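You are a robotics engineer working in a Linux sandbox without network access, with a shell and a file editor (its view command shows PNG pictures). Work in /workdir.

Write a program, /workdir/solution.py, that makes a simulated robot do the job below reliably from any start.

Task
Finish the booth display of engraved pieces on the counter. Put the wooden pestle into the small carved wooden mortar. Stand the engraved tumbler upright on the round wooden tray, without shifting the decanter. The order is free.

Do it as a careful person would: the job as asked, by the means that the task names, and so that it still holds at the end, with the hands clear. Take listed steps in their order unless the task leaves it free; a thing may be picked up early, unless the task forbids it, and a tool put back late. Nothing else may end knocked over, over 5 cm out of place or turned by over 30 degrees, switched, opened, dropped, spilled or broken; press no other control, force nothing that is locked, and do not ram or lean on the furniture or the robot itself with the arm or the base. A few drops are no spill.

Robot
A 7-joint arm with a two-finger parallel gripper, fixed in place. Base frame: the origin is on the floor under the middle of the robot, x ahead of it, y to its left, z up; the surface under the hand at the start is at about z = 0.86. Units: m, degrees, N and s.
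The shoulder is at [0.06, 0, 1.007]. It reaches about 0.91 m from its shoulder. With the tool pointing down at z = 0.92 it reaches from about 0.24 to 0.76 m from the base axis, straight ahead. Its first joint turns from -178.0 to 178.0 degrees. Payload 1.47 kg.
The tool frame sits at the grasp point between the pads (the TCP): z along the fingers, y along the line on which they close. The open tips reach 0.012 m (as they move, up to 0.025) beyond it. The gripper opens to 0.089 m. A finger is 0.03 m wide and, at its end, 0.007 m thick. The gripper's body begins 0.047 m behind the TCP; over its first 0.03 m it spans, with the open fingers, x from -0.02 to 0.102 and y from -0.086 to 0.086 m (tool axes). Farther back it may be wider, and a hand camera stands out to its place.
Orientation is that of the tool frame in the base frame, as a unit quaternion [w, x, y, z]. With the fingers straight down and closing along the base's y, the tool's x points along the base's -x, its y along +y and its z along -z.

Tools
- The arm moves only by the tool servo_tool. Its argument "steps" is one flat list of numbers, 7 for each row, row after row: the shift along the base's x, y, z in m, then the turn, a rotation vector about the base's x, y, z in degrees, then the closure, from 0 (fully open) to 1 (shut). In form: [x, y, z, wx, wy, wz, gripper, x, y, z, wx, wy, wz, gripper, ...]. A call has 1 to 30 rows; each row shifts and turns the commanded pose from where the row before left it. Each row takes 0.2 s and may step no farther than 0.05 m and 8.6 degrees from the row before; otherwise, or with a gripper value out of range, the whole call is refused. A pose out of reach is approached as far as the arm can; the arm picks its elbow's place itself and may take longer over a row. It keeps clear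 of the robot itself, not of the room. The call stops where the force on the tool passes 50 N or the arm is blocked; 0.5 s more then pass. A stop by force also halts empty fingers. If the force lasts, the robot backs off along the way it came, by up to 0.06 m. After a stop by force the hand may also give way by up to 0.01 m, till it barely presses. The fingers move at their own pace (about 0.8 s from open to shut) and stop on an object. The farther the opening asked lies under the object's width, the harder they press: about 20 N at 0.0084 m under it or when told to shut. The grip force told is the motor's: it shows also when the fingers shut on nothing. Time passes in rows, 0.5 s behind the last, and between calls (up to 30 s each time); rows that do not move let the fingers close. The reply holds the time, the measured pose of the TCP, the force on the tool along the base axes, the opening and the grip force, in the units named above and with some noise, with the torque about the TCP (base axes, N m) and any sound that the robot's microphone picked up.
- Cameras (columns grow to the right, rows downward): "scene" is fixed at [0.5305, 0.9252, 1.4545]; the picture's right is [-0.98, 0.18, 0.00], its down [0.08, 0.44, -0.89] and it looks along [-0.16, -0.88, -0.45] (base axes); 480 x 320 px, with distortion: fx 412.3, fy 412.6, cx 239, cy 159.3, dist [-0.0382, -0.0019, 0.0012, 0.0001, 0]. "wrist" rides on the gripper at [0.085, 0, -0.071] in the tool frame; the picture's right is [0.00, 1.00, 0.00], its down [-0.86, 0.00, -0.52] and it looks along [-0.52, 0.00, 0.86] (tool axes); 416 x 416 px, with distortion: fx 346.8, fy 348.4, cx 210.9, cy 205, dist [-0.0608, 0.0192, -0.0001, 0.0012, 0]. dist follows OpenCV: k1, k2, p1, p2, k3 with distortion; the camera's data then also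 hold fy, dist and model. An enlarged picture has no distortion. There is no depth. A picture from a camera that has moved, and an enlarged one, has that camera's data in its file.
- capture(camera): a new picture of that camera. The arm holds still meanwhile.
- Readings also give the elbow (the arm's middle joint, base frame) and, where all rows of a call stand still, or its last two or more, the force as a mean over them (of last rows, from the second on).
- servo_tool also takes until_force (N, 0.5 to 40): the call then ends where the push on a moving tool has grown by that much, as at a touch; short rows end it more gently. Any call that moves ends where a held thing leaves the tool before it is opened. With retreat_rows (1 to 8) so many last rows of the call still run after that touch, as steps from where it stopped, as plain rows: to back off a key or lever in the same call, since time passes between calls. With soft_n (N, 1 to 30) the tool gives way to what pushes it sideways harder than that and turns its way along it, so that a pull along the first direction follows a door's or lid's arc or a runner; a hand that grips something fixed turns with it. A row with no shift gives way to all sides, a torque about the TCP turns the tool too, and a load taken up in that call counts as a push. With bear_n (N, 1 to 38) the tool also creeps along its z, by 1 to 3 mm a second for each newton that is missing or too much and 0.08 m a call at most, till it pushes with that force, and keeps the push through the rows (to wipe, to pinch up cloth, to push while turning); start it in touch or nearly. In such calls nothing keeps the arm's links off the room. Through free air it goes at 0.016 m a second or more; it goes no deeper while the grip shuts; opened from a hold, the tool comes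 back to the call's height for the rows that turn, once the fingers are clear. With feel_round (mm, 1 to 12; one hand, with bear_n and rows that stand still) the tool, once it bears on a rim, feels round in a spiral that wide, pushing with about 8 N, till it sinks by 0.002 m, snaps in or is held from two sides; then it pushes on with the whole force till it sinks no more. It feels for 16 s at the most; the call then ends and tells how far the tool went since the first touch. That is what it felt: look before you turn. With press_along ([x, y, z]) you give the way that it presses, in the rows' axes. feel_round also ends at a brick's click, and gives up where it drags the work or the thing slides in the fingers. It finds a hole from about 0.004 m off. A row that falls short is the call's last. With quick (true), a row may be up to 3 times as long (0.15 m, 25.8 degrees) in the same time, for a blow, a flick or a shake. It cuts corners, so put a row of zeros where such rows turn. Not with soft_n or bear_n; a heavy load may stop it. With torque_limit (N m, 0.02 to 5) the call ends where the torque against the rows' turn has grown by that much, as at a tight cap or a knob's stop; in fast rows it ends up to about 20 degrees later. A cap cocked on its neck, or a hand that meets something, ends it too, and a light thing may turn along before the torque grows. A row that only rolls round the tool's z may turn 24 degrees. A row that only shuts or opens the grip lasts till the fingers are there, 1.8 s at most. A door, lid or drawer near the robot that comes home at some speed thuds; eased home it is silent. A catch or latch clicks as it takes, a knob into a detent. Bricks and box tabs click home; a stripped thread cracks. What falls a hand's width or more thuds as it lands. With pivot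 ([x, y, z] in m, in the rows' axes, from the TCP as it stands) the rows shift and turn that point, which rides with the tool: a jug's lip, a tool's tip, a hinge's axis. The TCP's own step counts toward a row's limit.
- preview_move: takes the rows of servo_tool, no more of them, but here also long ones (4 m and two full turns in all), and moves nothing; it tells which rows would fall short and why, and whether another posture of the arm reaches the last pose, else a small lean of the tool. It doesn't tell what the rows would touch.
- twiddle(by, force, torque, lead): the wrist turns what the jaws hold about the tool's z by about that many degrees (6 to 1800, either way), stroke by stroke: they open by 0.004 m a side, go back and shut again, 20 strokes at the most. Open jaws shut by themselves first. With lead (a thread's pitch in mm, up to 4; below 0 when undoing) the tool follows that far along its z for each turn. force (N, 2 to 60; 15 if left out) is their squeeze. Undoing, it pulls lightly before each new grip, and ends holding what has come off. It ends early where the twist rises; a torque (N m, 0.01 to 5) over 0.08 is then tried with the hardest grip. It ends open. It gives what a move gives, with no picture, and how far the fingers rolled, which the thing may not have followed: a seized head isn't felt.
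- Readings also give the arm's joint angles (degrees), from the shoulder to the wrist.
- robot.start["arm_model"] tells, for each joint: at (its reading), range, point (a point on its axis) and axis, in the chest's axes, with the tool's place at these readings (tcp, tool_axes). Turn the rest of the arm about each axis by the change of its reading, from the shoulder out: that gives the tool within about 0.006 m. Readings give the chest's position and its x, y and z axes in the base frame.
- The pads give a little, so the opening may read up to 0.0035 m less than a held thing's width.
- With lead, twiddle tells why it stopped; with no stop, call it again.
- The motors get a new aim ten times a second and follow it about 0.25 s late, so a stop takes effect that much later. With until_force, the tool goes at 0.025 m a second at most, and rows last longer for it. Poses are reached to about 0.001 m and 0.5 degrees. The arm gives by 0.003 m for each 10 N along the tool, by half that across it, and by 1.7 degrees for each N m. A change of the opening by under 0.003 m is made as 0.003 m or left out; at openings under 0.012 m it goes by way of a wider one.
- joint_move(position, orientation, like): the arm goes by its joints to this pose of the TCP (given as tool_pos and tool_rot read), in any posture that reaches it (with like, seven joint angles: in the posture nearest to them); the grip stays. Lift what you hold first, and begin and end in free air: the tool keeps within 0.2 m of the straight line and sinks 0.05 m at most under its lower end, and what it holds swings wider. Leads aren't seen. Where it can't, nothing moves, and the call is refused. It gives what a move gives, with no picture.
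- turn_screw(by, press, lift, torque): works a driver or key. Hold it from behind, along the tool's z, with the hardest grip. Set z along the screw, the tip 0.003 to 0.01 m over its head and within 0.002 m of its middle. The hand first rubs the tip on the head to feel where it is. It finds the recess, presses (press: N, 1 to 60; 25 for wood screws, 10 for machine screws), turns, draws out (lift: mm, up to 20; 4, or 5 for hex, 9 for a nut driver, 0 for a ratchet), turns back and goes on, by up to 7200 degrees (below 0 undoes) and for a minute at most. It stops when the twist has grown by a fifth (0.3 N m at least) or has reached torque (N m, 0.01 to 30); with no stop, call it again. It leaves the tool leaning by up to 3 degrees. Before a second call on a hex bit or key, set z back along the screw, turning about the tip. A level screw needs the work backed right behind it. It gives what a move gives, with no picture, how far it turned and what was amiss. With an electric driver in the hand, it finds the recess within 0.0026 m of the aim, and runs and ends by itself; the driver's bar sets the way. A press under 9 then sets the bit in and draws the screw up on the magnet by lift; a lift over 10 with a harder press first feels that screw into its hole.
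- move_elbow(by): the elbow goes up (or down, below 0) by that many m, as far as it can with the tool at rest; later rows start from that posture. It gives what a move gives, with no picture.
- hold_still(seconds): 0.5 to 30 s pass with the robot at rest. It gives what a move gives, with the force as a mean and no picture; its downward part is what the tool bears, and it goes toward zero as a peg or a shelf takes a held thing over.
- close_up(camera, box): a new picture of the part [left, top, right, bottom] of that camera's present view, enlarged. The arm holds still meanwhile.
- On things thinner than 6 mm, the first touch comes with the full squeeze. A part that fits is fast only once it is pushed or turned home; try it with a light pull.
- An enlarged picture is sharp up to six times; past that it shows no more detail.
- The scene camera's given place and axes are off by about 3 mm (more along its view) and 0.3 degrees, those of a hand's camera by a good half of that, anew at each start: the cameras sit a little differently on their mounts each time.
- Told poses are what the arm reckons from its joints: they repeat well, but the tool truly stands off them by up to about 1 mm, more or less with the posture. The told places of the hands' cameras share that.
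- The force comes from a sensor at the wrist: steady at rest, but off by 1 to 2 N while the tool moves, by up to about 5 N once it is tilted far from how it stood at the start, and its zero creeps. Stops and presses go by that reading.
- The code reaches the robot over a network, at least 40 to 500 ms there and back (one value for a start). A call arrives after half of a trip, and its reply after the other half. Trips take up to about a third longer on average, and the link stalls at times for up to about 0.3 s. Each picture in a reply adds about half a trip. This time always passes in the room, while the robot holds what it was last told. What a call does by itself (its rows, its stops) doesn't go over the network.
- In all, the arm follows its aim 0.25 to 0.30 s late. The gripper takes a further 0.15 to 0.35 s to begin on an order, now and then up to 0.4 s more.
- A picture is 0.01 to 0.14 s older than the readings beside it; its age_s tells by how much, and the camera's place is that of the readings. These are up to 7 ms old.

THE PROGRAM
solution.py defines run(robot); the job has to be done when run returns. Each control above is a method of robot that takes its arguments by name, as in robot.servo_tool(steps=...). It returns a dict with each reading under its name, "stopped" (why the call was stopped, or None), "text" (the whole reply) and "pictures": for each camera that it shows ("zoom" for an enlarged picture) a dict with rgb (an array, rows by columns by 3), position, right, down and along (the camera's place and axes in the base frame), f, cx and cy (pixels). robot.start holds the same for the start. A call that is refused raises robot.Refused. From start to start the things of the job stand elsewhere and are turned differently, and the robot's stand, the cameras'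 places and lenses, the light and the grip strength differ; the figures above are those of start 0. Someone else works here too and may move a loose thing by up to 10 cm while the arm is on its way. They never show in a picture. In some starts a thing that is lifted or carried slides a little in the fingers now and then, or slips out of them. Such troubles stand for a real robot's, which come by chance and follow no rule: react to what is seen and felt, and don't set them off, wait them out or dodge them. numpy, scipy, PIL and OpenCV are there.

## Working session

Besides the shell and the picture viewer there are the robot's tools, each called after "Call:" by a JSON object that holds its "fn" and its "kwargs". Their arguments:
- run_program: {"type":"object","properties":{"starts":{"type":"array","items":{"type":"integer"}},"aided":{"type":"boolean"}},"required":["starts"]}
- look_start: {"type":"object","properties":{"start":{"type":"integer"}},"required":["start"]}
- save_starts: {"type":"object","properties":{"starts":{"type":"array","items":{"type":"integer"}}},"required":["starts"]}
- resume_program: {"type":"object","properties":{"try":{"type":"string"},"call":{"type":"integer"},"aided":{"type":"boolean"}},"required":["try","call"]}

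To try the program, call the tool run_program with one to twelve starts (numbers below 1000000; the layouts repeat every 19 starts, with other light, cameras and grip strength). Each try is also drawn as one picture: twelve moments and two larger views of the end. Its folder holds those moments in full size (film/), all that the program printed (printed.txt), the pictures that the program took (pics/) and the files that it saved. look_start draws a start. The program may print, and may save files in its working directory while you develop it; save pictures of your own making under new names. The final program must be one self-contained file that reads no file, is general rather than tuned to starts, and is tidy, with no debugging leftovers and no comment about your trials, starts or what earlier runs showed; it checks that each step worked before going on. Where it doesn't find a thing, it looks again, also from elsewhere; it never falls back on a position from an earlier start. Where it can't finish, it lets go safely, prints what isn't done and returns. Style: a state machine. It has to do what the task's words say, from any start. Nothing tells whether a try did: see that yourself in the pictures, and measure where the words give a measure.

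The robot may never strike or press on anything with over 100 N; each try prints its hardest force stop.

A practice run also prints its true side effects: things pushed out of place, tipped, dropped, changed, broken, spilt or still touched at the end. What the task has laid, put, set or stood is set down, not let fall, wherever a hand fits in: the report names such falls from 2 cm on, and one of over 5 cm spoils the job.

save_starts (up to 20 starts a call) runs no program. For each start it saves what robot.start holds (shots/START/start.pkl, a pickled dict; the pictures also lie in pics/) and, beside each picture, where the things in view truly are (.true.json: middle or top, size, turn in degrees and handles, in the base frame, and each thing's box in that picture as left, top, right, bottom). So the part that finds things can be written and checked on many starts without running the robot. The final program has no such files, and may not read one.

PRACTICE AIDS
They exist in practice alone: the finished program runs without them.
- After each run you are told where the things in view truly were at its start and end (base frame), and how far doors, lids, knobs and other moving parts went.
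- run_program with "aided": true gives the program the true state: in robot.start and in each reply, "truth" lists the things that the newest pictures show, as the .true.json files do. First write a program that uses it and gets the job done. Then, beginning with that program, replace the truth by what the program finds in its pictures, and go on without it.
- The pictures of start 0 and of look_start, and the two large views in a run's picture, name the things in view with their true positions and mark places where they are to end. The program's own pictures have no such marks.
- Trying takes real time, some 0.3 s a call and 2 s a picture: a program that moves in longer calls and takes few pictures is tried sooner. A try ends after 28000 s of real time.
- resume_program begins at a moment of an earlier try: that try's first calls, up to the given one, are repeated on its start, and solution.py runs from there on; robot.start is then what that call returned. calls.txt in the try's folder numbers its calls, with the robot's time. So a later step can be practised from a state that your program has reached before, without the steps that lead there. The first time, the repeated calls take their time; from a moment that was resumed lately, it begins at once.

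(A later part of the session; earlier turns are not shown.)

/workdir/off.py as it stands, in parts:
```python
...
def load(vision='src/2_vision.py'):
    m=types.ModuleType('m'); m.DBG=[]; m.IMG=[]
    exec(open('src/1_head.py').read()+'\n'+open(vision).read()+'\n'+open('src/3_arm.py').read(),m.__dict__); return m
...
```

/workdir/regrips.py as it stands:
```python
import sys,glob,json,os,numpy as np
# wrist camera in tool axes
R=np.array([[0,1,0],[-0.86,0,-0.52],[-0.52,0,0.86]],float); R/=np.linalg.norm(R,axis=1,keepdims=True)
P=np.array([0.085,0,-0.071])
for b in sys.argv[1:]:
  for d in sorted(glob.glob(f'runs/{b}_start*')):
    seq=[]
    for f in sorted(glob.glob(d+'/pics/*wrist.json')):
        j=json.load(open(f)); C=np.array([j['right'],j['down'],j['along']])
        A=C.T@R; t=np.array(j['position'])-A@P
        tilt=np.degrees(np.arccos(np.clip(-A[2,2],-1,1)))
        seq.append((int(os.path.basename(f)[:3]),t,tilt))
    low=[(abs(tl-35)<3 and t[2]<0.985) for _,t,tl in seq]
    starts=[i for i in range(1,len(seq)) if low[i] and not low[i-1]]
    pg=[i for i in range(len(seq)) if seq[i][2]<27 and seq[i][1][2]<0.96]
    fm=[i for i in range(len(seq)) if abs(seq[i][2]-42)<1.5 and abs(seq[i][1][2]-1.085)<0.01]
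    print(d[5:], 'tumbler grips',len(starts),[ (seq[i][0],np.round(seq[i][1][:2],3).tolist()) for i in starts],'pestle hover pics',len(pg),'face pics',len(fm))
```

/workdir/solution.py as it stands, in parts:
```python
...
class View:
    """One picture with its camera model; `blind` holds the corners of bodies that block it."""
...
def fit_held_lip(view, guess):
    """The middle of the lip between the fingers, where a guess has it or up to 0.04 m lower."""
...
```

Call:
{"fn": "run_program", "kwargs": {"starts": [8012,8013,8014,8015,8016,8017,8018,612345,723457,834561,945679,56783]}}

```text
start 8012: the program ran to its end; ended at 152 s after 91 calls; force stops 0; side effects: none; picture: runs/034_start8012/film.png
truly, at the start (base frame, m): wooden pestle middle [0.084, 0.466, 0.872], turned -45.0 degrees; wooden mortar middle [0.394, 0.714, 0.912], turned -153.0 degrees; engraved tumbler middle [0.257, 0.268, 0.909], turned 79.0 degrees; wooden tray top [0.666, 0.529, 0.872], turned -45.0 degrees
truly, at the end (base frame, m): wooden pestle middle [0.386, 0.701, 0.953], turned 153.0 degrees; wooden mortar middle [0.394, 0.714, 0.912], turned -153.0 degrees; engraved tumbler middle [0.622, 0.506, 0.921], turned -4.0 degrees; wooden tray top [0.666, 0.529, 0.872], turned -45.0 degrees; slate coaster middle [0.43, 0.444, 0.862], turned -47.0 degrees; star stencil middle [0.322, 0.576, 0.86], turned -42.0 degrees; heart stencil middle [0.222, 0.668, 0.86], turned -49.0 degrees; wooden coaster middle [0.53, 0.347, 0.862], turned -42.0 degrees
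truly, parts that move: red turn button turns from 0 (shut) to 90 (open) degrees: -0 at the start, -0 to -0 on the way, -0 at the end; first string upper planter turns from 0 (shut) to 12 (open) degrees: -0 at the start, -0 to -0 on the way, -0 at the end; left counter cupboard door turns from 0 (shut) to 108 (open) degrees: 0 at the start, 0 to 0 on the way, 0 at the end; first string lowest planter turns from 0 (shut) to 12 (open) degrees: 0 at the start, 0 to 0 on the way, 0 at the end; first string lower planter turns from 0 (shut) to 12 (open) degrees: 0 at the start, 0 to 0 on the way, 0 at the end; second string lower planter turns from 0 (shut) to 12 (open) degrees: 0 at the start, 0 to 0 on the way, 0 at the end; top left drawer unit drawer slides from 0 (shut) to 475 (open) mm: 0 at the start, 0 to 0 on the way, 0 at the end
Done: standing the tumbler on the tray.
Done: putting the pestle into the mortar.

start 8013: the program ran to its end; ended at 151 s after 107 calls; force stops 0; side effects: none; picture: runs/034_start8013/film.png
truly, at the start (base frame, m): wooden pestle middle [0.049, 0.431, 0.872], turned -45.0 degrees; wooden mortar middle [0.312, 0.668, 0.912], turned 32.0 degrees; engraved tumbler middle [0.177, 0.377, 0.909], turned 59.0 degrees; wooden tray top [0.631, 0.494, 0.872], turned -45.0 degrees; slate coaster middle [0.394, 0.409, 0.862], turned -47.0 degrees; star stencil middle [0.286, 0.541, 0.86], turned -42.0 degrees; heart stencil middle [0.187, 0.633, 0.86], turned -49.0 degrees; wooden coaster middle [0.495, 0.311, 0.862], turned -42.0 degrees
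truly, at the end (base frame, m): wooden pestle middle [0.304, 0.656, 0.953], turned 161.0 degrees; wooden mortar middle [0.312, 0.668, 0.912], turned 32.0 degrees; engraved tumbler middle [0.589, 0.466, 0.921], turned -48.0 degrees; star stencil middle [0.286, 0.541, 0.86], turned -42.0 degrees; slate coaster middle [0.394, 0.409, 0.862], turned -47.0 degrees; heart stencil middle [0.187, 0.633, 0.86], turned -49.0 degrees
truly, parts that move: first string upper planter turns from 0 (shut) to 12 (open) degrees: -0 at the start, -0 to -0 on the way, -0 at the end; red turn button turns from 0 (shut) to 90 (open) degrees: -0 at the start, -0 to -0 on the way, -0 at the end; left counter cupboard door turns from 0 (shut) to 108 (open) degrees: 0 at the start, 0 to 0 on the way, 0 at the end; first string lowest planter turns from 0 (shut) to 12 (open) degrees: 0 at the start, 0 to 0 on the way, 0 at the end; first string lower planter turns from 0 (shut) to 12 (open) degrees: 0 at the start, 0 to 0 on the way, 0 at the end; second string lower planter turns from 0 (shut) to 12 (open) degrees: 0 at the start, 0 to 0 on the way, 0 at the end; top left drawer unit drawer slides from 0 (shut) to 475 (open) mm: 0 at the start, 0 to 0 on the way, 0 at the end
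Done: standing the tumbler on the tray.
Done: putting the pestle into the mortar.

start 8014: the program ran to its end; ended at 143 s after 85 calls; force stops 0; side effects: none; picture: runs/034_start8014/film.png
truly, at the start (base frame, m): wooden pestle middle [0.049, 0.431, 0.872], turned -45.0 degrees; wooden mortar middle [0.306, 0.694, 0.912], turned 49.0 degrees; engraved tumbler middle [0.431, 0.156, 0.909], turned -53.0 degrees; wooden tray top [0.631, 0.494, 0.872], turned -45.0 degrees; star stencil middle [0.286, 0.541, 0.86], turned -42.0 degrees; slate coaster middle [0.394, 0.409, 0.862], turned -47.0 degrees; heart stencil middle [0.187, 0.633, 0.86], turned -49.0 degrees
truly, at the end (base frame, m): wooden pestle middle [0.301, 0.678, 0.954], turned 174.0 degrees; wooden mortar middle [0.306, 0.694, 0.912], turned 49.0 degrees; engraved tumbler middle [0.585, 0.468, 0.921], turned -113.0 degrees; star stencil middle [0.286, 0.541, 0.86], turned -42.0 degrees; slate coaster middle [0.394, 0.409, 0.862], turned -47.0 degrees; heart stencil middle [0.187, 0.633, 0.86], turned -49.0 degrees
truly, parts that move: first string upper planter turns from 0 (shut) to 12 (open) degrees: -0 at the start, -0 to -0 on the way, -0 at the end; red turn button turns from 0 (shut) to 90 (open) degrees: -0 at the start, -0 to -0 on the way, -0 at the end; black turn button turns from 0 (shut) to 90 (open) degrees: 0 at the start, 0 to 0 on the way, 0 at the end; first string lowest planter turns from 0 (shut) to 12 (open) degrees: 0 at the start, 0 to 0 on the way, 0 at the end; first string lower planter turns from 0 (shut) to 12 (open) degrees: 0 at the start, 0 to 0 on the way, 0 at the end; second string lower planter turns from 0 (shut) to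 12 (open) degrees: 0 at the start, 0 to 0 on the way, 0 at the end; top left drawer unit drawer slides from 0 (shut) to 475 (open) mm: 0 at the start, 0 to 0 on the way, 0 at the end; left counter cupboard door turns from 0 (shut) to 108 (open) degrees: 0 at the start, 0 to 0 on the way, 0 at the end
Done: standing the tumbler on the tray.
Done: putting the pestle into the mortar.

start 8015: the program ran to its end; ended at 185 s after 104 calls; force stops 0; side effects: none; picture: runs/034_start8015/film.png
truly, at the start (base frame, m): wooden pestle middle [0.013, 0.466, 0.872], turned -45.0 degrees; wooden mortar middle [0.237, 0.742, 0.912], turned -47.0 degrees; engraved tumbler middle [0.25, 0.162, 0.909], turned 3.0 degrees; wooden tray top [0.595, 0.529, 0.872], turned -45.0 degrees; wooden coaster middle [0.459, 0.347, 0.862], turned -42.0 degrees; slate coaster middle [0.359, 0.444, 0.862], turned -47.0 degrees; glass tile middle [0.566, 0.248, 0.862], turned -47.0 degrees; glass stopper middle [0.658, 0.583, 1.087], turned -65.0 degrees
truly, at the end (base frame, m): wooden pestle middle [0.234, 0.726, 0.953], turned 151.0 degrees; wooden mortar middle [0.237, 0.742, 0.912], turned -47.0 degrees; engraved tumbler middle [0.554, 0.498, 0.921], turned -77.0 degrees; wooden tray top [0.595, 0.529, 0.872], turned -45.0 degrees; star stencil middle [0.251, 0.576, 0.86], turned -42.0 degrees; slate coaster middle [0.359, 0.444, 0.862], turned -47.0 degrees; heart stencil middle [0.152, 0.668, 0.86], turned -49.0 degrees
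truly, parts that move: red turn button turns from 0 (shut) to 90 (open) degrees: -0 at the start, -0 to -0 on the way, -0 at the end; first string upper planter turns from 0 (shut) to 12 (open) degrees: -0 at the start, -0 to -0 on the way, -0 at the end; second string upper planter turns from 0 (shut) to 12 (open) degrees: 0 at the start, 0 to 0 on the way, 0 at the end; first string lowest planter turns from 0 (shut) to 12 (open) degrees: 0 at the start, 0 to 0 on the way, 0 at the end; first string lower planter turns from 0 (shut) to 12 (open) degrees: 0 at the start, 0 to 0 on the way, 0 at the end; second string lower planter turns from 0 (shut) to 12 (open) degrees: 0 at the start, 0 to 0 on the way, 0 at the end; top left drawer unit drawer slides from 0 (shut) to 475 (open) mm: 0 at the start, 0 to 0 on the way, 0 at the end; left counter cupboard door turns from 0 (shut) to 108 (open) degrees: 0 at the start, 0 to 0 on the way, 0 at the end
Done: standing the tumbler on the tray.
Done: putting the pestle into the mortar.

start 8016: the program ran to its end; ended at 134 s after 87 calls; force stops 0; side effects: none; picture: runs/034_start8016/film.png
truly, at the start (base frame, m): wooden pestle middle [0.049, 0.431, 0.872], turned -45.0 degrees; wooden mortar middle [0.3, 0.685, 0.912], turned -46.0 degrees; engraved tumbler middle [0.124, 0.361, 0.909], turned 176.0 degrees; wooden tray top [0.631, 0.494, 0.872], turned -45.0 degrees; slate coaster middle [0.394, 0.409, 0.862], turned -47.0 degrees; wooden coaster middle [0.495, 0.311, 0.862], turned -42.0 degrees
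truly, at the end (base frame, m): wooden pestle middle [0.295, 0.67, 0.954], turned 147.0 degrees; wooden mortar middle [0.3, 0.685, 0.912], turned -46.0 degrees; engraved tumbler middle [0.586, 0.465, 0.921], turned 79.0 degrees; wooden tray top [0.631, 0.494, 0.872], turned -45.0 degrees; star stencil middle [0.286, 0.541, 0.86], turned -42.0 degrees; slate coaster middle [0.394, 0.409, 0.862], turned -47.0 degrees; heart stencil middle [0.187, 0.633, 0.86], turned -49.0 degrees
truly, parts that move: red turn button turns from 0 (shut) to 90 (open) degrees: -0 at the start, -0 to -0 on the way, -0 at the end; second string upper planter turns from 0 (shut) to 12 (open) degrees: 0 at the start, 0 to 0 on the way, 0 at the end; second string lower planter turns from 0 (shut) to 12 (open) degrees: 0 at the start, 0 to 0 on the way, 0 at the end; top left drawer unit drawer slides from 0 (shut) to 475 (open) mm: 0 at the start, 0 to 0 on the way, 0 at the end; left counter cupboard door turns from 0 (shut) to 108 (open) degrees: 0 at the start, 0 to 0 on the way, 0 at the end; first string lower planter turns from 0 (shut) to 12 (open) degrees: 0 at the start, 0 to 0 on the way, 0 at the end
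Done: standing the tumbler on the tray.
Done: putting the pestle into the mortar.

start 8017: the program ran to its end; ended at 136 s after 89 calls; force stops 0; side effects: none; picture: runs/034_start8017/film.png
truly, at the start (base frame, m): wooden pestle middle [0.289, 0.27, 0.872], turned -90.0 degrees; wooden mortar middle [0.64, 0.284, 0.912], turned 153.0 degrees; engraved tumbler middle [0.346, 0.172, 0.909], turned -24.0 degrees; wooden tray top [0.745, -0.097, 0.872], turned -90.0 degrees; slate coaster middle [0.518, 0.01, 0.862], turned -92.0 degrees; star stencil middle [0.535, 0.18, 0.86], turned -87.0 degrees; heart stencil middle [0.53, 0.315, 0.86], turned -94.0 degrees; wooden coaster middle [0.52, -0.13, 0.862], turned -87.0 degrees
truly, at the end (base frame, m): wooden pestle middle [0.625, 0.277, 0.954], turned 118.0 degrees; wooden mortar middle [0.64, 0.284, 0.912], turned 153.0 degrees; engraved tumbler middle [0.697, -0.075, 0.921], turned -127.0 degrees; star stencil middle [0.535, 0.18, 0.86], turned -87.0 degrees; heart stencil middle [0.53, 0.315, 0.86], turned -94.0 degrees; slate coaster middle [0.518, 0.01, 0.862], turned -92.0 degrees; air plant middle [0.691, 0.449, 1.011], turned -90.0 degrees; diamond stencil middle [0.535, 0.45, 0.86], turned -88.0 degrees
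truly, parts that move: first string upper planter turns from 0 (shut) to 12 (open) degrees: -0 at the start, -0 to -0 on the way, -0 at the end; second string upper planter turns from 0 (shut) to 12 (open) degrees: 0 at the start, 0 to 0 on the way, 0 at the end; red turn button turns from 0 (shut) to 90 (open) degrees: -0 at the start, -0 to -0 on the way, -0 at the end; first string lowest planter turns from 0 (shut) to 12 (open) degrees: 0 at the start, 0 to 0 on the way, 0 at the end; first string lower planter turns from 0 (shut) to 12 (open) degrees: 0 at the start, 0 to 0 on the way, 0 at the end; second string lower planter turns from 0 (shut) to 12 (open) degrees: 0 at the start, 0 to 0 on the way, 0 at the end; top left drawer unit drawer slides from 0 (shut) to 475 (open) mm: 0 at the start, 0 to 0 on the way, 0 at the end; left counter cupboard door turns from 0 (shut) to 108 (open) degrees: 0 at the start, 0 to 0 on the way, 0 at the end
Done: standing the tumbler on the tray.
Done: putting the pestle into the mortar.

start 8018: the program ran to its end; ended at 152 s after 90 calls; force stops 0; side effects: none; picture: runs/034_start8018/film.png
truly, at the start (base frame, m): wooden pestle middle [0.289, 0.27, 0.872], turned -90.0 degrees; wooden mortar middle [0.673, 0.22, 0.912], turned -41.0 degrees; engraved tumbler middle [0.317, 0.1, 0.909], turned 73.0 degrees; wooden tray top [0.745, -0.097, 0.872], turned -90.0 degrees; heart stencil middle [0.53, 0.315, 0.86], turned -94.0 degrees; diamond stencil middle [0.535, 0.45, 0.86], turned -88.0 degrees
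truly, at the end (base frame, m): wooden pestle middle [0.658, 0.216, 0.953], turned 112.0 degrees; wooden mortar middle [0.673, 0.22, 0.912], turned -41.0 degrees; engraved tumbler middle [0.699, -0.075, 0.921], turned -31.0 degrees; star stencil middle [0.535, 0.18, 0.86], turned -87.0 degrees; slate coaster middle [0.518, 0.01, 0.862], turned -92.0 degrees; heart stencil middle [0.53, 0.315, 0.86], turned -94.0 degrees; wooden coaster middle [0.52, -0.13, 0.862], turned -87.0 degrees; air plant middle [0.691, 0.449, 1.011], turned -90.0 degrees
truly, parts that move: first string upper planter turns from 0 (shut) to 12 (open) degrees: -0 at the start, -0 to -0 on the way, -0 at the end; second string upper planter turns from 0 (shut) to 12 (open) degrees: 0 at the start, 0 to 0 on the way, 0 at the end; red turn button turns from 0 (shut) to 90 (open) degrees: -0 at the start, -0 to -0 on the way, -0 at the end; first string lowest planter turns from 0 (shut) to 12 (open) degrees: 0 at the start, 0 to 0 on the way, 0 at the end; first string lower planter turns from 0 (shut) to 12 (open) degrees: 0 at the start, 0 to 0 on the way, 0 at the end; second string lower planter turns from 0 (shut) to 12 (open) degrees: 0 at the start, 0 to 0 on the way, 0 at the end; top left drawer unit drawer slides from 0 (shut) to 475 (open) mm: 0 at the start, 0 to 0 on the way, 0 at the end; left counter cupboard door turns from 0 (shut) to 108 (open) degrees: 0 at the start, 0 to 0 on the way, 0 at the end
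Done: standing the tumbler on the tray.
Done: putting the pestle into the mortar.

start 612345: the program ran to its end; ended at 151 s after 91 calls; force stops 0; side effects: none; picture: runs/034_start612345/film.png
truly, at the start (base frame, m): wooden pestle middle [0.084, 0.466, 0.872], turned -45.0 degrees; wooden mortar middle [0.394, 0.714, 0.912], turned -153.0 degrees; engraved tumbler middle [0.257, 0.268, 0.909], turned 79.0 degrees; wooden tray top [0.666, 0.529, 0.872], turned -45.0 degrees
truly, at the end (base frame, m): wooden pestle middle [0.387, 0.699, 0.954], turned 149.0 degrees; wooden mortar middle [0.394, 0.714, 0.912], turned -153.0 degrees; engraved tumbler middle [0.617, 0.508, 0.921], turned -5.0 degrees; wooden tray top [0.666, 0.529, 0.872], turned -45.0 degrees; slate coaster middle [0.43, 0.444, 0.862], turned -47.0 degrees; star stencil middle [0.322, 0.576, 0.86], turned -42.0 degrees; heart stencil middle [0.222, 0.668, 0.86], turned -49.0 degrees; wooden coaster middle [0.53, 0.347, 0.862], turned -42.0 degrees
truly, parts that move: red turn button turns from 0 (shut) to 90 (open) degrees: -0 at the start, -0 to -0 on the way, -0 at the end; first string upper planter turns from 0 (shut) to 12 (open) degrees: -0 at the start, -0 to -0 on the way, -0 at the end; first string lowest planter turns from 0 (shut) to 12 (open) degrees: 0 at the start, 0 to 0 on the way, 0 at the end; first string lower planter turns from 0 (shut) to 12 (open) degrees: 0 at the start, 0 to 0 on the way, 0 at the end; second string lower planter turns from 0 (shut) to 12 (open) degrees: 0 at the start, 0 to 0 on the way, 0 at the end; top left drawer unit drawer slides from 0 (shut) to 475 (open) mm: 0 at the start, 0 to 0 on the way, 0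 at the end; left counter cupboard door turns from 0 (shut) to 108 (open) degrees: 0 at the start, 0 to 0 on the way, 0 at the end
Done: standing the tumbler on the tray.
Done: putting the pestle into the mortar.

start 723457: the program ran to its end; ended at 170 s after 91 calls; force stops 0; side effects: none; picture: runs/034_start723457/film.png
truly, at the start (base frame, m): wooden pestle middle [0.084, 0.466, 0.872], turned -45.0 degrees; wooden mortar middle [0.394, 0.713, 0.912], turned -153.0 degrees; engraved tumbler middle [0.257, 0.268, 0.909], turned 79.0 degrees; wooden tray top [0.666, 0.529, 0.872], turned -45.0 degrees
truly, at the end (base frame, m): wooden pestle middle [0.386, 0.7, 0.954], turned 156.0 degrees; wooden mortar middle [0.394, 0.713, 0.912], turned -153.0 degrees; engraved tumbler middle [0.614, 0.511, 0.921], turned -1.0 degrees; wooden tray top [0.666, 0.529, 0.872], turned -45.0 degrees; slate coaster middle [0.43, 0.444, 0.862], turned -47.0 degrees; star stencil middle [0.322, 0.576, 0.86], turned -42.0 degrees; heart stencil middle [0.223, 0.668, 0.86], turned -49.0 degrees; wooden coaster middle [0.53, 0.346, 0.862], turned -42.0 degrees
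truly, parts that move: red turn button turns from 0 (shut) to 90 (open) degrees: -0 at the start, -0 to -0 on the way, -0 at the end; first string upper planter turns from 0 (shut) to 12 (open) degrees: -0 at the start, -0 to -0 on the way, -0 at the end; left counter cupboard door turns from 0 (shut) to 108 (open) degrees: 0 at the start, 0 to 0 on the way, 0 at the end; first string lowest planter turns from 0 (shut) to 12 (open) degrees: 0 at the start, 0 to 0 on the way, 0 at the end; first string lower planter turns from 0 (shut) to 12 (open) degrees: 0 at the start, 0 to 0 on the way, 0 at the end; second string lower planter turns from 0 (shut) to 12 (open) degrees: 0 at the start, 0 to 0 on the way, 0 at the end; top left drawer unit drawer slides from 0 (shut) to 475 (open) mm: 0 at the start, 0 to 0 on the way, 0 at the end
Done: standing the tumbler on the tray.
Done: putting the pestle into the mortar.

start 834561: the program ran to its end; ended at 141 s after 90 calls; force stops 0; side effects: none; picture: runs/034_start834561/film.png
truly, at the start (base frame, m): wooden pestle middle [0.289, 0.27, 0.872], turned -90.0 degrees; wooden mortar middle [0.651, 0.201, 0.912], turned 4.0 degrees; engraved tumbler middle [0.373, 0.047, 0.909], turned -126.0 degrees; wooden tray top [0.745, -0.097, 0.872], turned -90.0 degrees
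truly, at the end (base frame, m): wooden pestle middle [0.637, 0.196, 0.953], turned 97.0 degrees; wooden mortar middle [0.651, 0.201, 0.912], turned 4.0 degrees; engraved tumbler middle [0.692, -0.091, 0.921], turned 146.0 degrees; wooden tray top [0.745, -0.097, 0.872], turned -90.0 degrees; star stencil middle [0.535, 0.18, 0.86], turned -87.0 degrees; slate coaster middle [0.518, 0.01, 0.862], turned -92.0 degrees; heart stencil middle [0.53, 0.315, 0.86], turned -94.0 degrees; wooden coaster middle [0.52, -0.13, 0.862], turned -87.0 degrees
truly, parts that move: first string upper planter turns from 0 (shut) to 12 (open) degrees: -0 at the start, -0 to -0 on the way, -0 at the end; second string upper planter turns from 0 (shut) to 12 (open) degrees: 0 at the start, 0 to 0 on the way, 0 at the end; red turn button turns from 0 (shut) to 90 (open) degrees: -0 at the start, -0 to -0 on the way, -0 at the end; first string lowest planter turns from 0 (shut) to 12 (open) degrees: 0 at the start, 0 to 0 on the way, 0 at the end; first string lower planter turns from 0 (shut) to 12 (open) degrees: 0 at the start, 0 to 0 on the way, 0 at the end; second string lowest planter turns from 0 (shut) to 12 (open) degrees: 0 at the start, 0 to 0 on the way, 0 at the end; second string lower planter turns from 0 (shut) to 12 (open) degrees: 0 at the start, 0 to 0 on the way, 0 at the end; top left drawer unit drawer slides from 0 (shut) to 475 (open) mm: 0 at the start, 0 to 0 on the way, 0 at the end
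Done: standing the tumbler on the tray.
Done: putting the pestle into the mortar.

start 945679: the program ran to its end; ended at 140 s after 86 calls; force stops 0; side effects: none; picture: runs/034_start945679/film.png
truly, at the start (base frame, m): wooden pestle middle [0.013, 0.466, 0.872], turned -45.0 degrees; wooden mortar middle [0.266, 0.709, 0.912], turned 155.0 degrees; engraved tumbler middle [0.189, 0.393, 0.909], turned -121.0 degrees; wooden tray top [0.595, 0.529, 0.872], turned -45.0 degrees; star stencil middle [0.251, 0.576, 0.86], turned -42.0 degrees; slate coaster middle [0.359, 0.444, 0.862], turned -47.0 degrees; heart stencil middle [0.152, 0.668, 0.86], turned -49.0 degrees
truly, at the end (base frame, m): wooden pestle middle [0.262, 0.694, 0.953], turned 170.0 degrees; wooden mortar middle [0.266, 0.709, 0.912], turned 155.0 degrees; engraved tumbler middle [0.554, 0.5, 0.921], turned 168.0 degrees; wooden tray top [0.595, 0.529, 0.872], turned -45.0 degrees; slate coaster middle [0.359, 0.444, 0.862], turned -47.0 degrees; star stencil middle [0.251, 0.576, 0.86], turned -42.0 degrees; heart stencil middle [0.152, 0.668, 0.86], turned -49.0 degrees; wooden coaster middle [0.459, 0.347, 0.862], turned -42.0 degrees
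truly, parts that move: red turn button turns from 0 (shut) to 90 (open) degrees: -0 at the start, -0 to -0 on the way, -0 at the end; first string upper planter turns from 0 (shut) to 12 (open) degrees: -0 at the start, -0 to -0 on the way, -0 at the end; second string upper planter turns from 0 (shut) to 12 (open) degrees: 0 at the start, 0 to 0 on the way, 0 at the end; first string lower planter turns from 0 (shut) to 12 (open) degrees: 0 at the start, 0 to 0 on the way, 0 at the end; second string lowest planter turns from 0 (shut) to 12 (open) degrees: 0 at the start, 0 to 0 on the way, 0 at the end; second string lower planter turns from 0 (shut) to 12 (open) degrees: 0 at the start, 0 to 0 on the way, 0 at the end; top left drawer unit drawer slides from 0 (shut) to 475 (open) mm: 0 at the start, 0 to 0 on the way, 0 at the end; left counter cupboard door turns from 0 (shut) to 108 (open) degrees: 0 at the start, 0 to 0 on the way, 0 at the end
Done: standing the tumbler on the tray.
Done: putting the pestle into the mortar.

start 56783: the program ran to its end; ended at 166 s after 114 calls; force stops 0; side effects: none; picture: runs/034_start56783/film.png
truly, at the start (base frame, m): wooden pestle middle [0.013, 0.466, 0.872], turned -45.0 degrees; wooden mortar middle [0.266, 0.709, 0.912], turned 155.0 degrees; engraved tumbler middle [0.189, 0.393, 0.909], turned -121.0 degrees; wooden tray top [0.595, 0.529, 0.872], turned -45.0 degrees; slate coaster middle [0.359, 0.444, 0.862], turned -47.0 degrees; wooden coaster middle [0.459, 0.347, 0.862], turned -42.0 degrees; star stencil middle [0.251, 0.576, 0.86], turned -42.0 degrees
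truly, at the end (base frame, m): wooden pestle middle [0.262, 0.693, 0.953], turned 149.0 degrees; wooden mortar middle [0.266, 0.709, 0.912], turned 155.0 degrees; engraved tumbler middle [0.55, 0.507, 0.921], turned 165.0 degrees; wooden tray top [0.595, 0.529, 0.872], turned -45.0 degrees; slate coaster middle [0.359, 0.444, 0.862], turned -47.0 degrees; star stencil middle [0.251, 0.576, 0.86], turned -42.0 degrees; heart stencil middle [0.152, 0.668, 0.86], turned -49.0 degrees; wooden coaster middle [0.459, 0.347, 0.862], turned -42.0 degrees
truly, parts that move: red turn button turns from 0 (shut) to 90 (open) degrees: -0 at the start, -0 to -0 on the way, -0 at the end; second string upper planter turns from 0 (shut) to 12 (open) degrees: 0 at the start, 0 to 0 on the way, 0 at the end; first string lower planter turns from 0 (shut) to 12 (open) degrees: 0 at the start, 0 to 0 on the way, 0 at the end; second string lower planter turns from 0 (shut) to 12 (open) degrees: 0 at the start, 0 to 0 on the way, 0 at the end; top left drawer unit drawer slides from 0 (shut) to 475 (open) mm: 0 at the start, 0 to 0 on the way, 0 at the end; left counter cupboard door turns from 0 (shut) to 108 (open) degrees: 0 at the start, 0 to 0 on the way, 0 at the end
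Done: standing the tumbler on the tray.
Done: putting the pestle into the mortar.
```

```bash
cd /workdir && python3 regrips.py 033 034
```

```text
033_start8000 tumbler grips 1 [(26, [0.368, 0.273])] pestle hover pics 1 face pics 2
033_start8001 tumbler grips 1 [(32, [0.336, -0.199])] pestle hover pics 1 face pics 2
033_start8002 tumbler grips 1 [(38, [0.369, -0.144])] pestle hover pics 1 face pics 2
033_start8003 tumbler grips 1 [(30, [0.354, 0.254])] pestle hover pics 1 face pics 2
033_start8004 tumbler grips 3 [(32, [0.376, 0.048]), (49, [0.387, 0.045]), (65, [0.414, 0.037])] pestle hover pics 1 face pics 2
033_start8005 tumbler grips 1 [(26, [0.25, 0.204])] pestle hover pics 1 face pics 2
033_start8006 tumbler grips 1 [(33, [0.427, -0.105])] pestle hover pics 1 face pics 2
033_start8007 tumbler grips 1 [(28, [0.29, 0.292])] pestle hover pics 1 face pics 2
033_start8008 tumbler grips 3 [(26, [0.26, 0.269]), (40, [0.261, 0.271]), (71, [0.568, 0.445])] pestle hover pics 1 face pics 2
033_start8009 tumbler grips 1 [(33, [0.353, 0.133])] pestle hover pics 1 face pics 2
033_start8010 tumbler grips 1 [(26, [0.184, 0.395])] pestle hover pics 1 face pics 2
033_start8011 tumbler grips 1 [(31, [0.32, 0.151])] pestle hover pics 1 face pics 2
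034_start56783 tumbler grips 2 [(41, [0.184, 0.394]), (60, [0.226, 0.41])] pestle hover pics 1 face pics 3
034_start612345 tumbler grips 1 [(28, [0.256, 0.267])] pestle hover pics 1 face pics 2
034_start723457 tumbler grips 1 [(28, [0.252, 0.268])] pestle hover pics 1 face pics 2
034_start8012 tumbler grips 1 [(28, [0.258, 0.271])] pestle hover pics 1 face pics 2
034_start8013 tumbler grips 2 [(34, [0.152, 0.289]), (50, [0.154, 0.292])] pestle hover pics 1 face pics 2
034_start8014 tumbler grips 1 [(26, [0.431, 0.156])] pestle hover pics 1 face pics 3
034_start8015 tumbler grips 2 [(31, [0.31, 0.175]), (53, [0.382, 0.269])] pestle hover pics 1 face pics 3
034_start8016 tumbler grips 1 [(26, [0.124, 0.361])] pestle hover pics 1 face pics 3
034_start8017 tumbler grips 1 [(33, [0.345, 0.172])] pestle hover pics 1 face pics 2
034_start8018 tumbler grips 1 [(33, [0.317, 0.1])] pestle hover pics 1 face pics 2
034_start834561 tumbler grips 1 [(35, [0.391, 0.096])] pestle hover pics 1 face pics 3
034_start945679 tumbler grips 1 [(26, [0.189, 0.393])] pestle hover pics 1 face pics 2
```

View /workdir/runs/033_start8008/film.png

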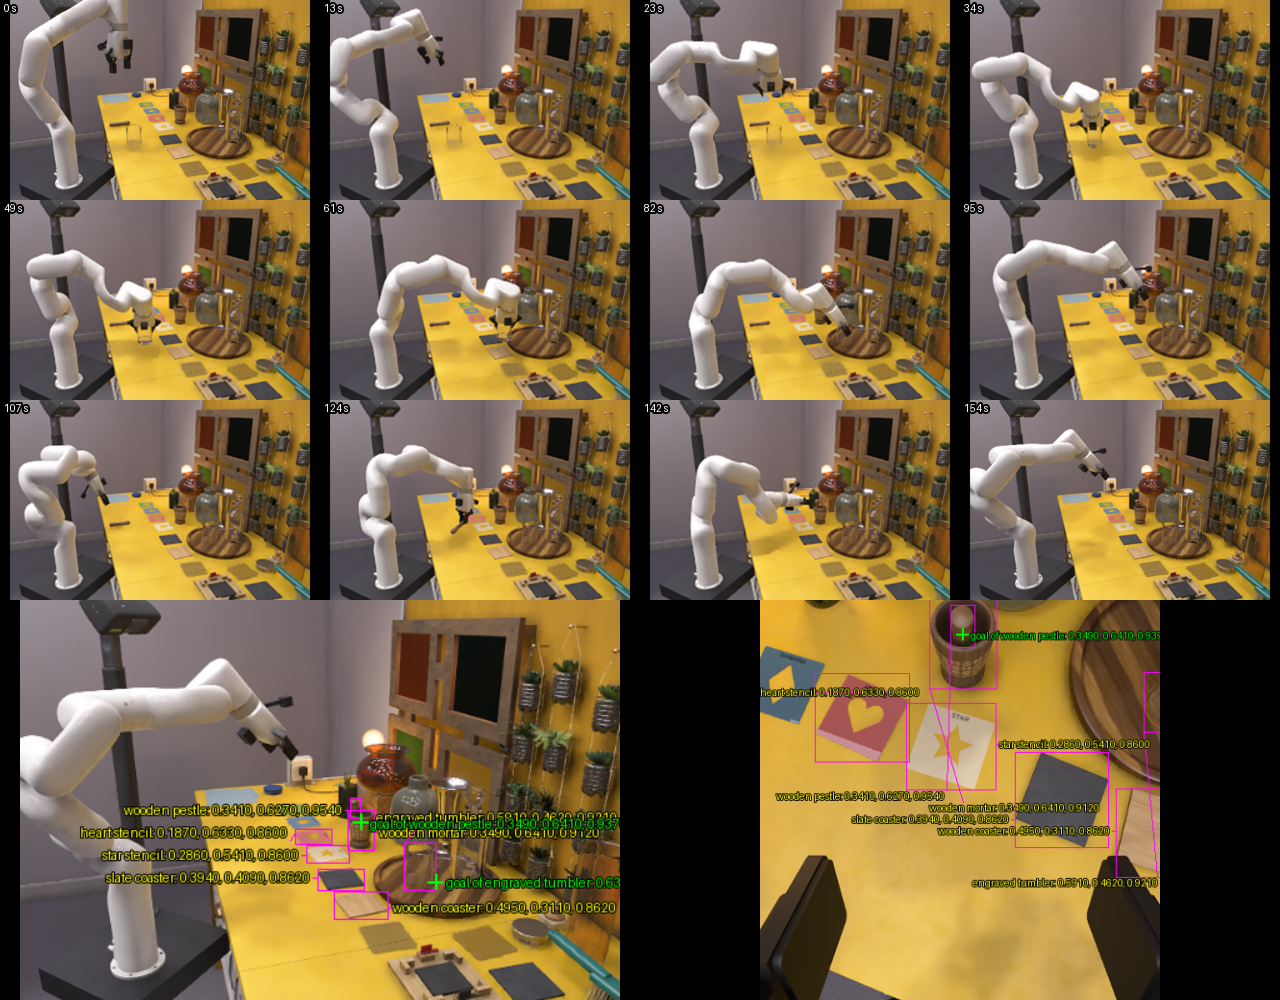

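```bash
cd /workdir && ls runs/033_start8008 runs/033_start8008/pics | head -30; cat runs/033_start8008/pics/$(ls runs/033_start8008/pics | grep wrist.json | sed -n 10p); sed -n 20,50p runs/033_start8008/calls.txt | cut -c1-200
```

```text
runs/033_start8008:
calls.txt
film
film.png
pics
printed.txt
solution.py

runs/033_start8008/pics:
000_scene.json
000_scene.png
000_wrist.json
000_wrist.png
002_wrist.json
002_wrist.png
005_wrist.json
005_wrist.png
007_wrist.json
007_wrist.png
010_wrist.json
010_wrist.png
012_wrist.json
012_wrist.png
014_wrist.json
014_wrist.png
017_wrist.json
017_wrist.png
021_wrist.json
021_wrist.png
023_wrist.json
{"position": [0.2447, 0.2934, 1.0984], "right": [0.8579, 0.5137, 0.0001], "down": [0.5126, -0.8559, -0.0696], "along": [-0.0357, 0.0598, -0.9976], "f": 346.8, "cx": 210.9, "cy": 205.0, "fy": 348.4, "dist": [-0.0608, 0.0192, -0.0001, 0.0012, 0], "model": "radial", "age_s": 0.025}20 29.2 s servo_tool
21 29.4 s capture
22 31.3 s servo_tool
23 31.4 s capture
24 33.0 s servo_tool
25 33.1 s capture
26 34.5 s servo_tool
27 36.1 s servo_tool
28 37.4 s servo_tool
29 37.5 s capture
30 38.5 s servo_tool
31 38.6 s capture
32 41.7 s servo_tool
33 41.8 s capture
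34 44.3 s servo_tool
35 44.4 s capture
36 46.0 s servo_tool
37 46.1 s capture
38 49.1 s servo_tool
39 49.2 s capture
40 52.1 s servo_tool
41 52.2 s capture
42 55.3 s servo_tool
43 55.4 s capture
44 58.4 s servo_tool
45 58.5 s capture
46 61.5 s servo_tool
47 61.6 s capture
48 64.5 s servo_tool
49 64.7 s capture
50 69.4 s servo_tool
```

```bash
cd /workdir && cat > slides.py <<'E'
import sys,glob,json,os,numpy as np
from PIL import Image
import solution as S
R=np.array([[0,1,0],[-0.855,0,-0.518],[-0.518,0,0.855]],float); R/=np.linalg.norm(R,axis=1,keepdims=True)
P=np.array([0.085,0,-0.071])
for d in sys.argv[1:]:
    print(d); row=[]
    for f in sorted(glob.glob(f'runs/*_start{d}/pics/*wrist.json')):
        j=json.load(open(f)); C=np.array([j['right'],j['down'],j['along']])
        A=C.T@R; t=np.array(j['position'])-A@P
        tilt=np.degrees(np.arccos(np.clip(-A[2,2],-1,1)))
        if not(abs(tilt-35)<3 and t[2]<0.985):
            if row: print('   ',' '.join(row)); row=[]
            continue
        j['rgb']=np.array(Image.open(f[:-4]+'png').convert('RGB'))
        lip=S.fit_held_lip(S.View(j),t+0.024*S.UP)
        h=None if lip is None else (lip-t)@A
        if len(row)==1: first=h
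        n=os.path.basename(f)[:3]
        if len(row)<2: row.append(n+':'+('-' if h is None else 'ref'))
        else: row.append(n+':'+('none' if h is None or first is None else '%.0f(z%+.0f)'%(1000*np.linalg.norm(h-first),1000*(A@(h-first))[2])))
E
python3 slides.py 13404 24405 35406 8004 8008 56783 8013 8015 8009
```

```text
13404
    026:ref 028:ref 030:0(z-0) 033:17(z-17)
    042:ref 045:ref 047:0(z-0) 050:0(z-0) 052:0(z-0) 055:0(z-0) 057:0(z-0) 060:4(z-3) 062:4(z-4) 065:4(z-4) 067:4(z-4)
24405
    032:ref 034:ref 036:0(z-0) 039:17(z-17)
    048:ref 051:ref 053:0(z-0) 056:0(z-0) 058:0(z-0) 061:0(z-0) 063:0(z-0) 066:5(z-4) 068:4(z-4)
35406
    026:ref 028:ref 031:0(z-0) 033:1(z-1) 036:1(z-1) 038:14(z-14)
    048:ref 050:ref 052:1(z-1) 055:0(z-0) 058:1(z-1) 060:0(z-0) 063:1(z-1) 065:1(z-1) 068:1(z-1)
8004
    032:ref 035:ref 037:0(z+0) 039:17(z-17)
    049:ref 051:ref 053:1(z-1) 056:19(z-19)
    065:ref 068:ref 070:4(z-4) 073:4(z-4) 075:5(z-5) 078:5(z-5) 080:5(z-4) 083:5(z-5) 085:5(z-4) 087:4(z-4)
8008
    026:ref 028:ref 030:17(z-17)
    040:ref 042:ref 044:0(z-0) 047:0(z-0) 049:4(z-4) 052:3(z-3) 054:3(z-3) 057:4(z-4) 059:9(z-9) 062:13(z-13)
    071:ref 074:ref 076:1(z-0) 078:1(z-1)
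56783
    041:ref 044:ref 046:0(z-0) 049:31(z-31)
    060:ref 063:ref 065:0(z-0) 067:0(z-0) 070:1(z-1) 072:1(z-1) 075:1(z-1) 077:0(z+0) 080:12(z-11) 082:5(z+5)
8013
    034:ref 036:ref 038:0(z+0) 041:31(z-30)
    050:ref 053:ref 055:0(z-0) 057:0(z-0) 060:0(z-0) 062:0(z-0) 065:0(z-0) 067:1(z-1) 070:0(z-0) 072:0(z-0) 075:1(z-1) 077:1(z-1) 080:1(z-1)
8015
    031:ref 033:ref 036:0(z+0) 038:0(z-0) 041:0(z-0) 043:20(z-20)
    053:ref 055:ref 058:0(z-0) 060:1(z-1) 063:1(z-1) 065:1(z-1) 068:1(z-1) 071:1(z-1) 073:1(z-1)
8009
    033:ref 035:ref 037:0(z+0) 040:1(z+1) 042:0(z+0) 045:0(z-0) 047:0(z+0) 050:0(z+0) 052:0(z+0) 055:1(z-1) 057:1(z-1) 059:1(z-1)
```

```bash
cd /workdir && cmp solution.py runs/034_start56783/solution.py && cmp solution.py runs/032_start401/solution.py && echo same; grep -n "^import\|^from\|print(" solution.py; grep -n -i "trial\|start [0-9]\|truth\|debug\|pickle" solution.py | grep -v "trials" ; cat runs/03[234]_*/printed.txt | sort | uniq -c
```

```text
same
8:from collections import Counter, namedtuple
10:import cv2
11:import numpy as np
12:from scipy.spatial.transform import Rotation
1035:        print(f"Not done: {errand.TASK} ({errand.trouble})." if errand.trouble else f"Done: {errand.TASK}.")
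     36 Done: putting the pestle into the mortar.
     36 Done: standing the tumbler on the tray.
```

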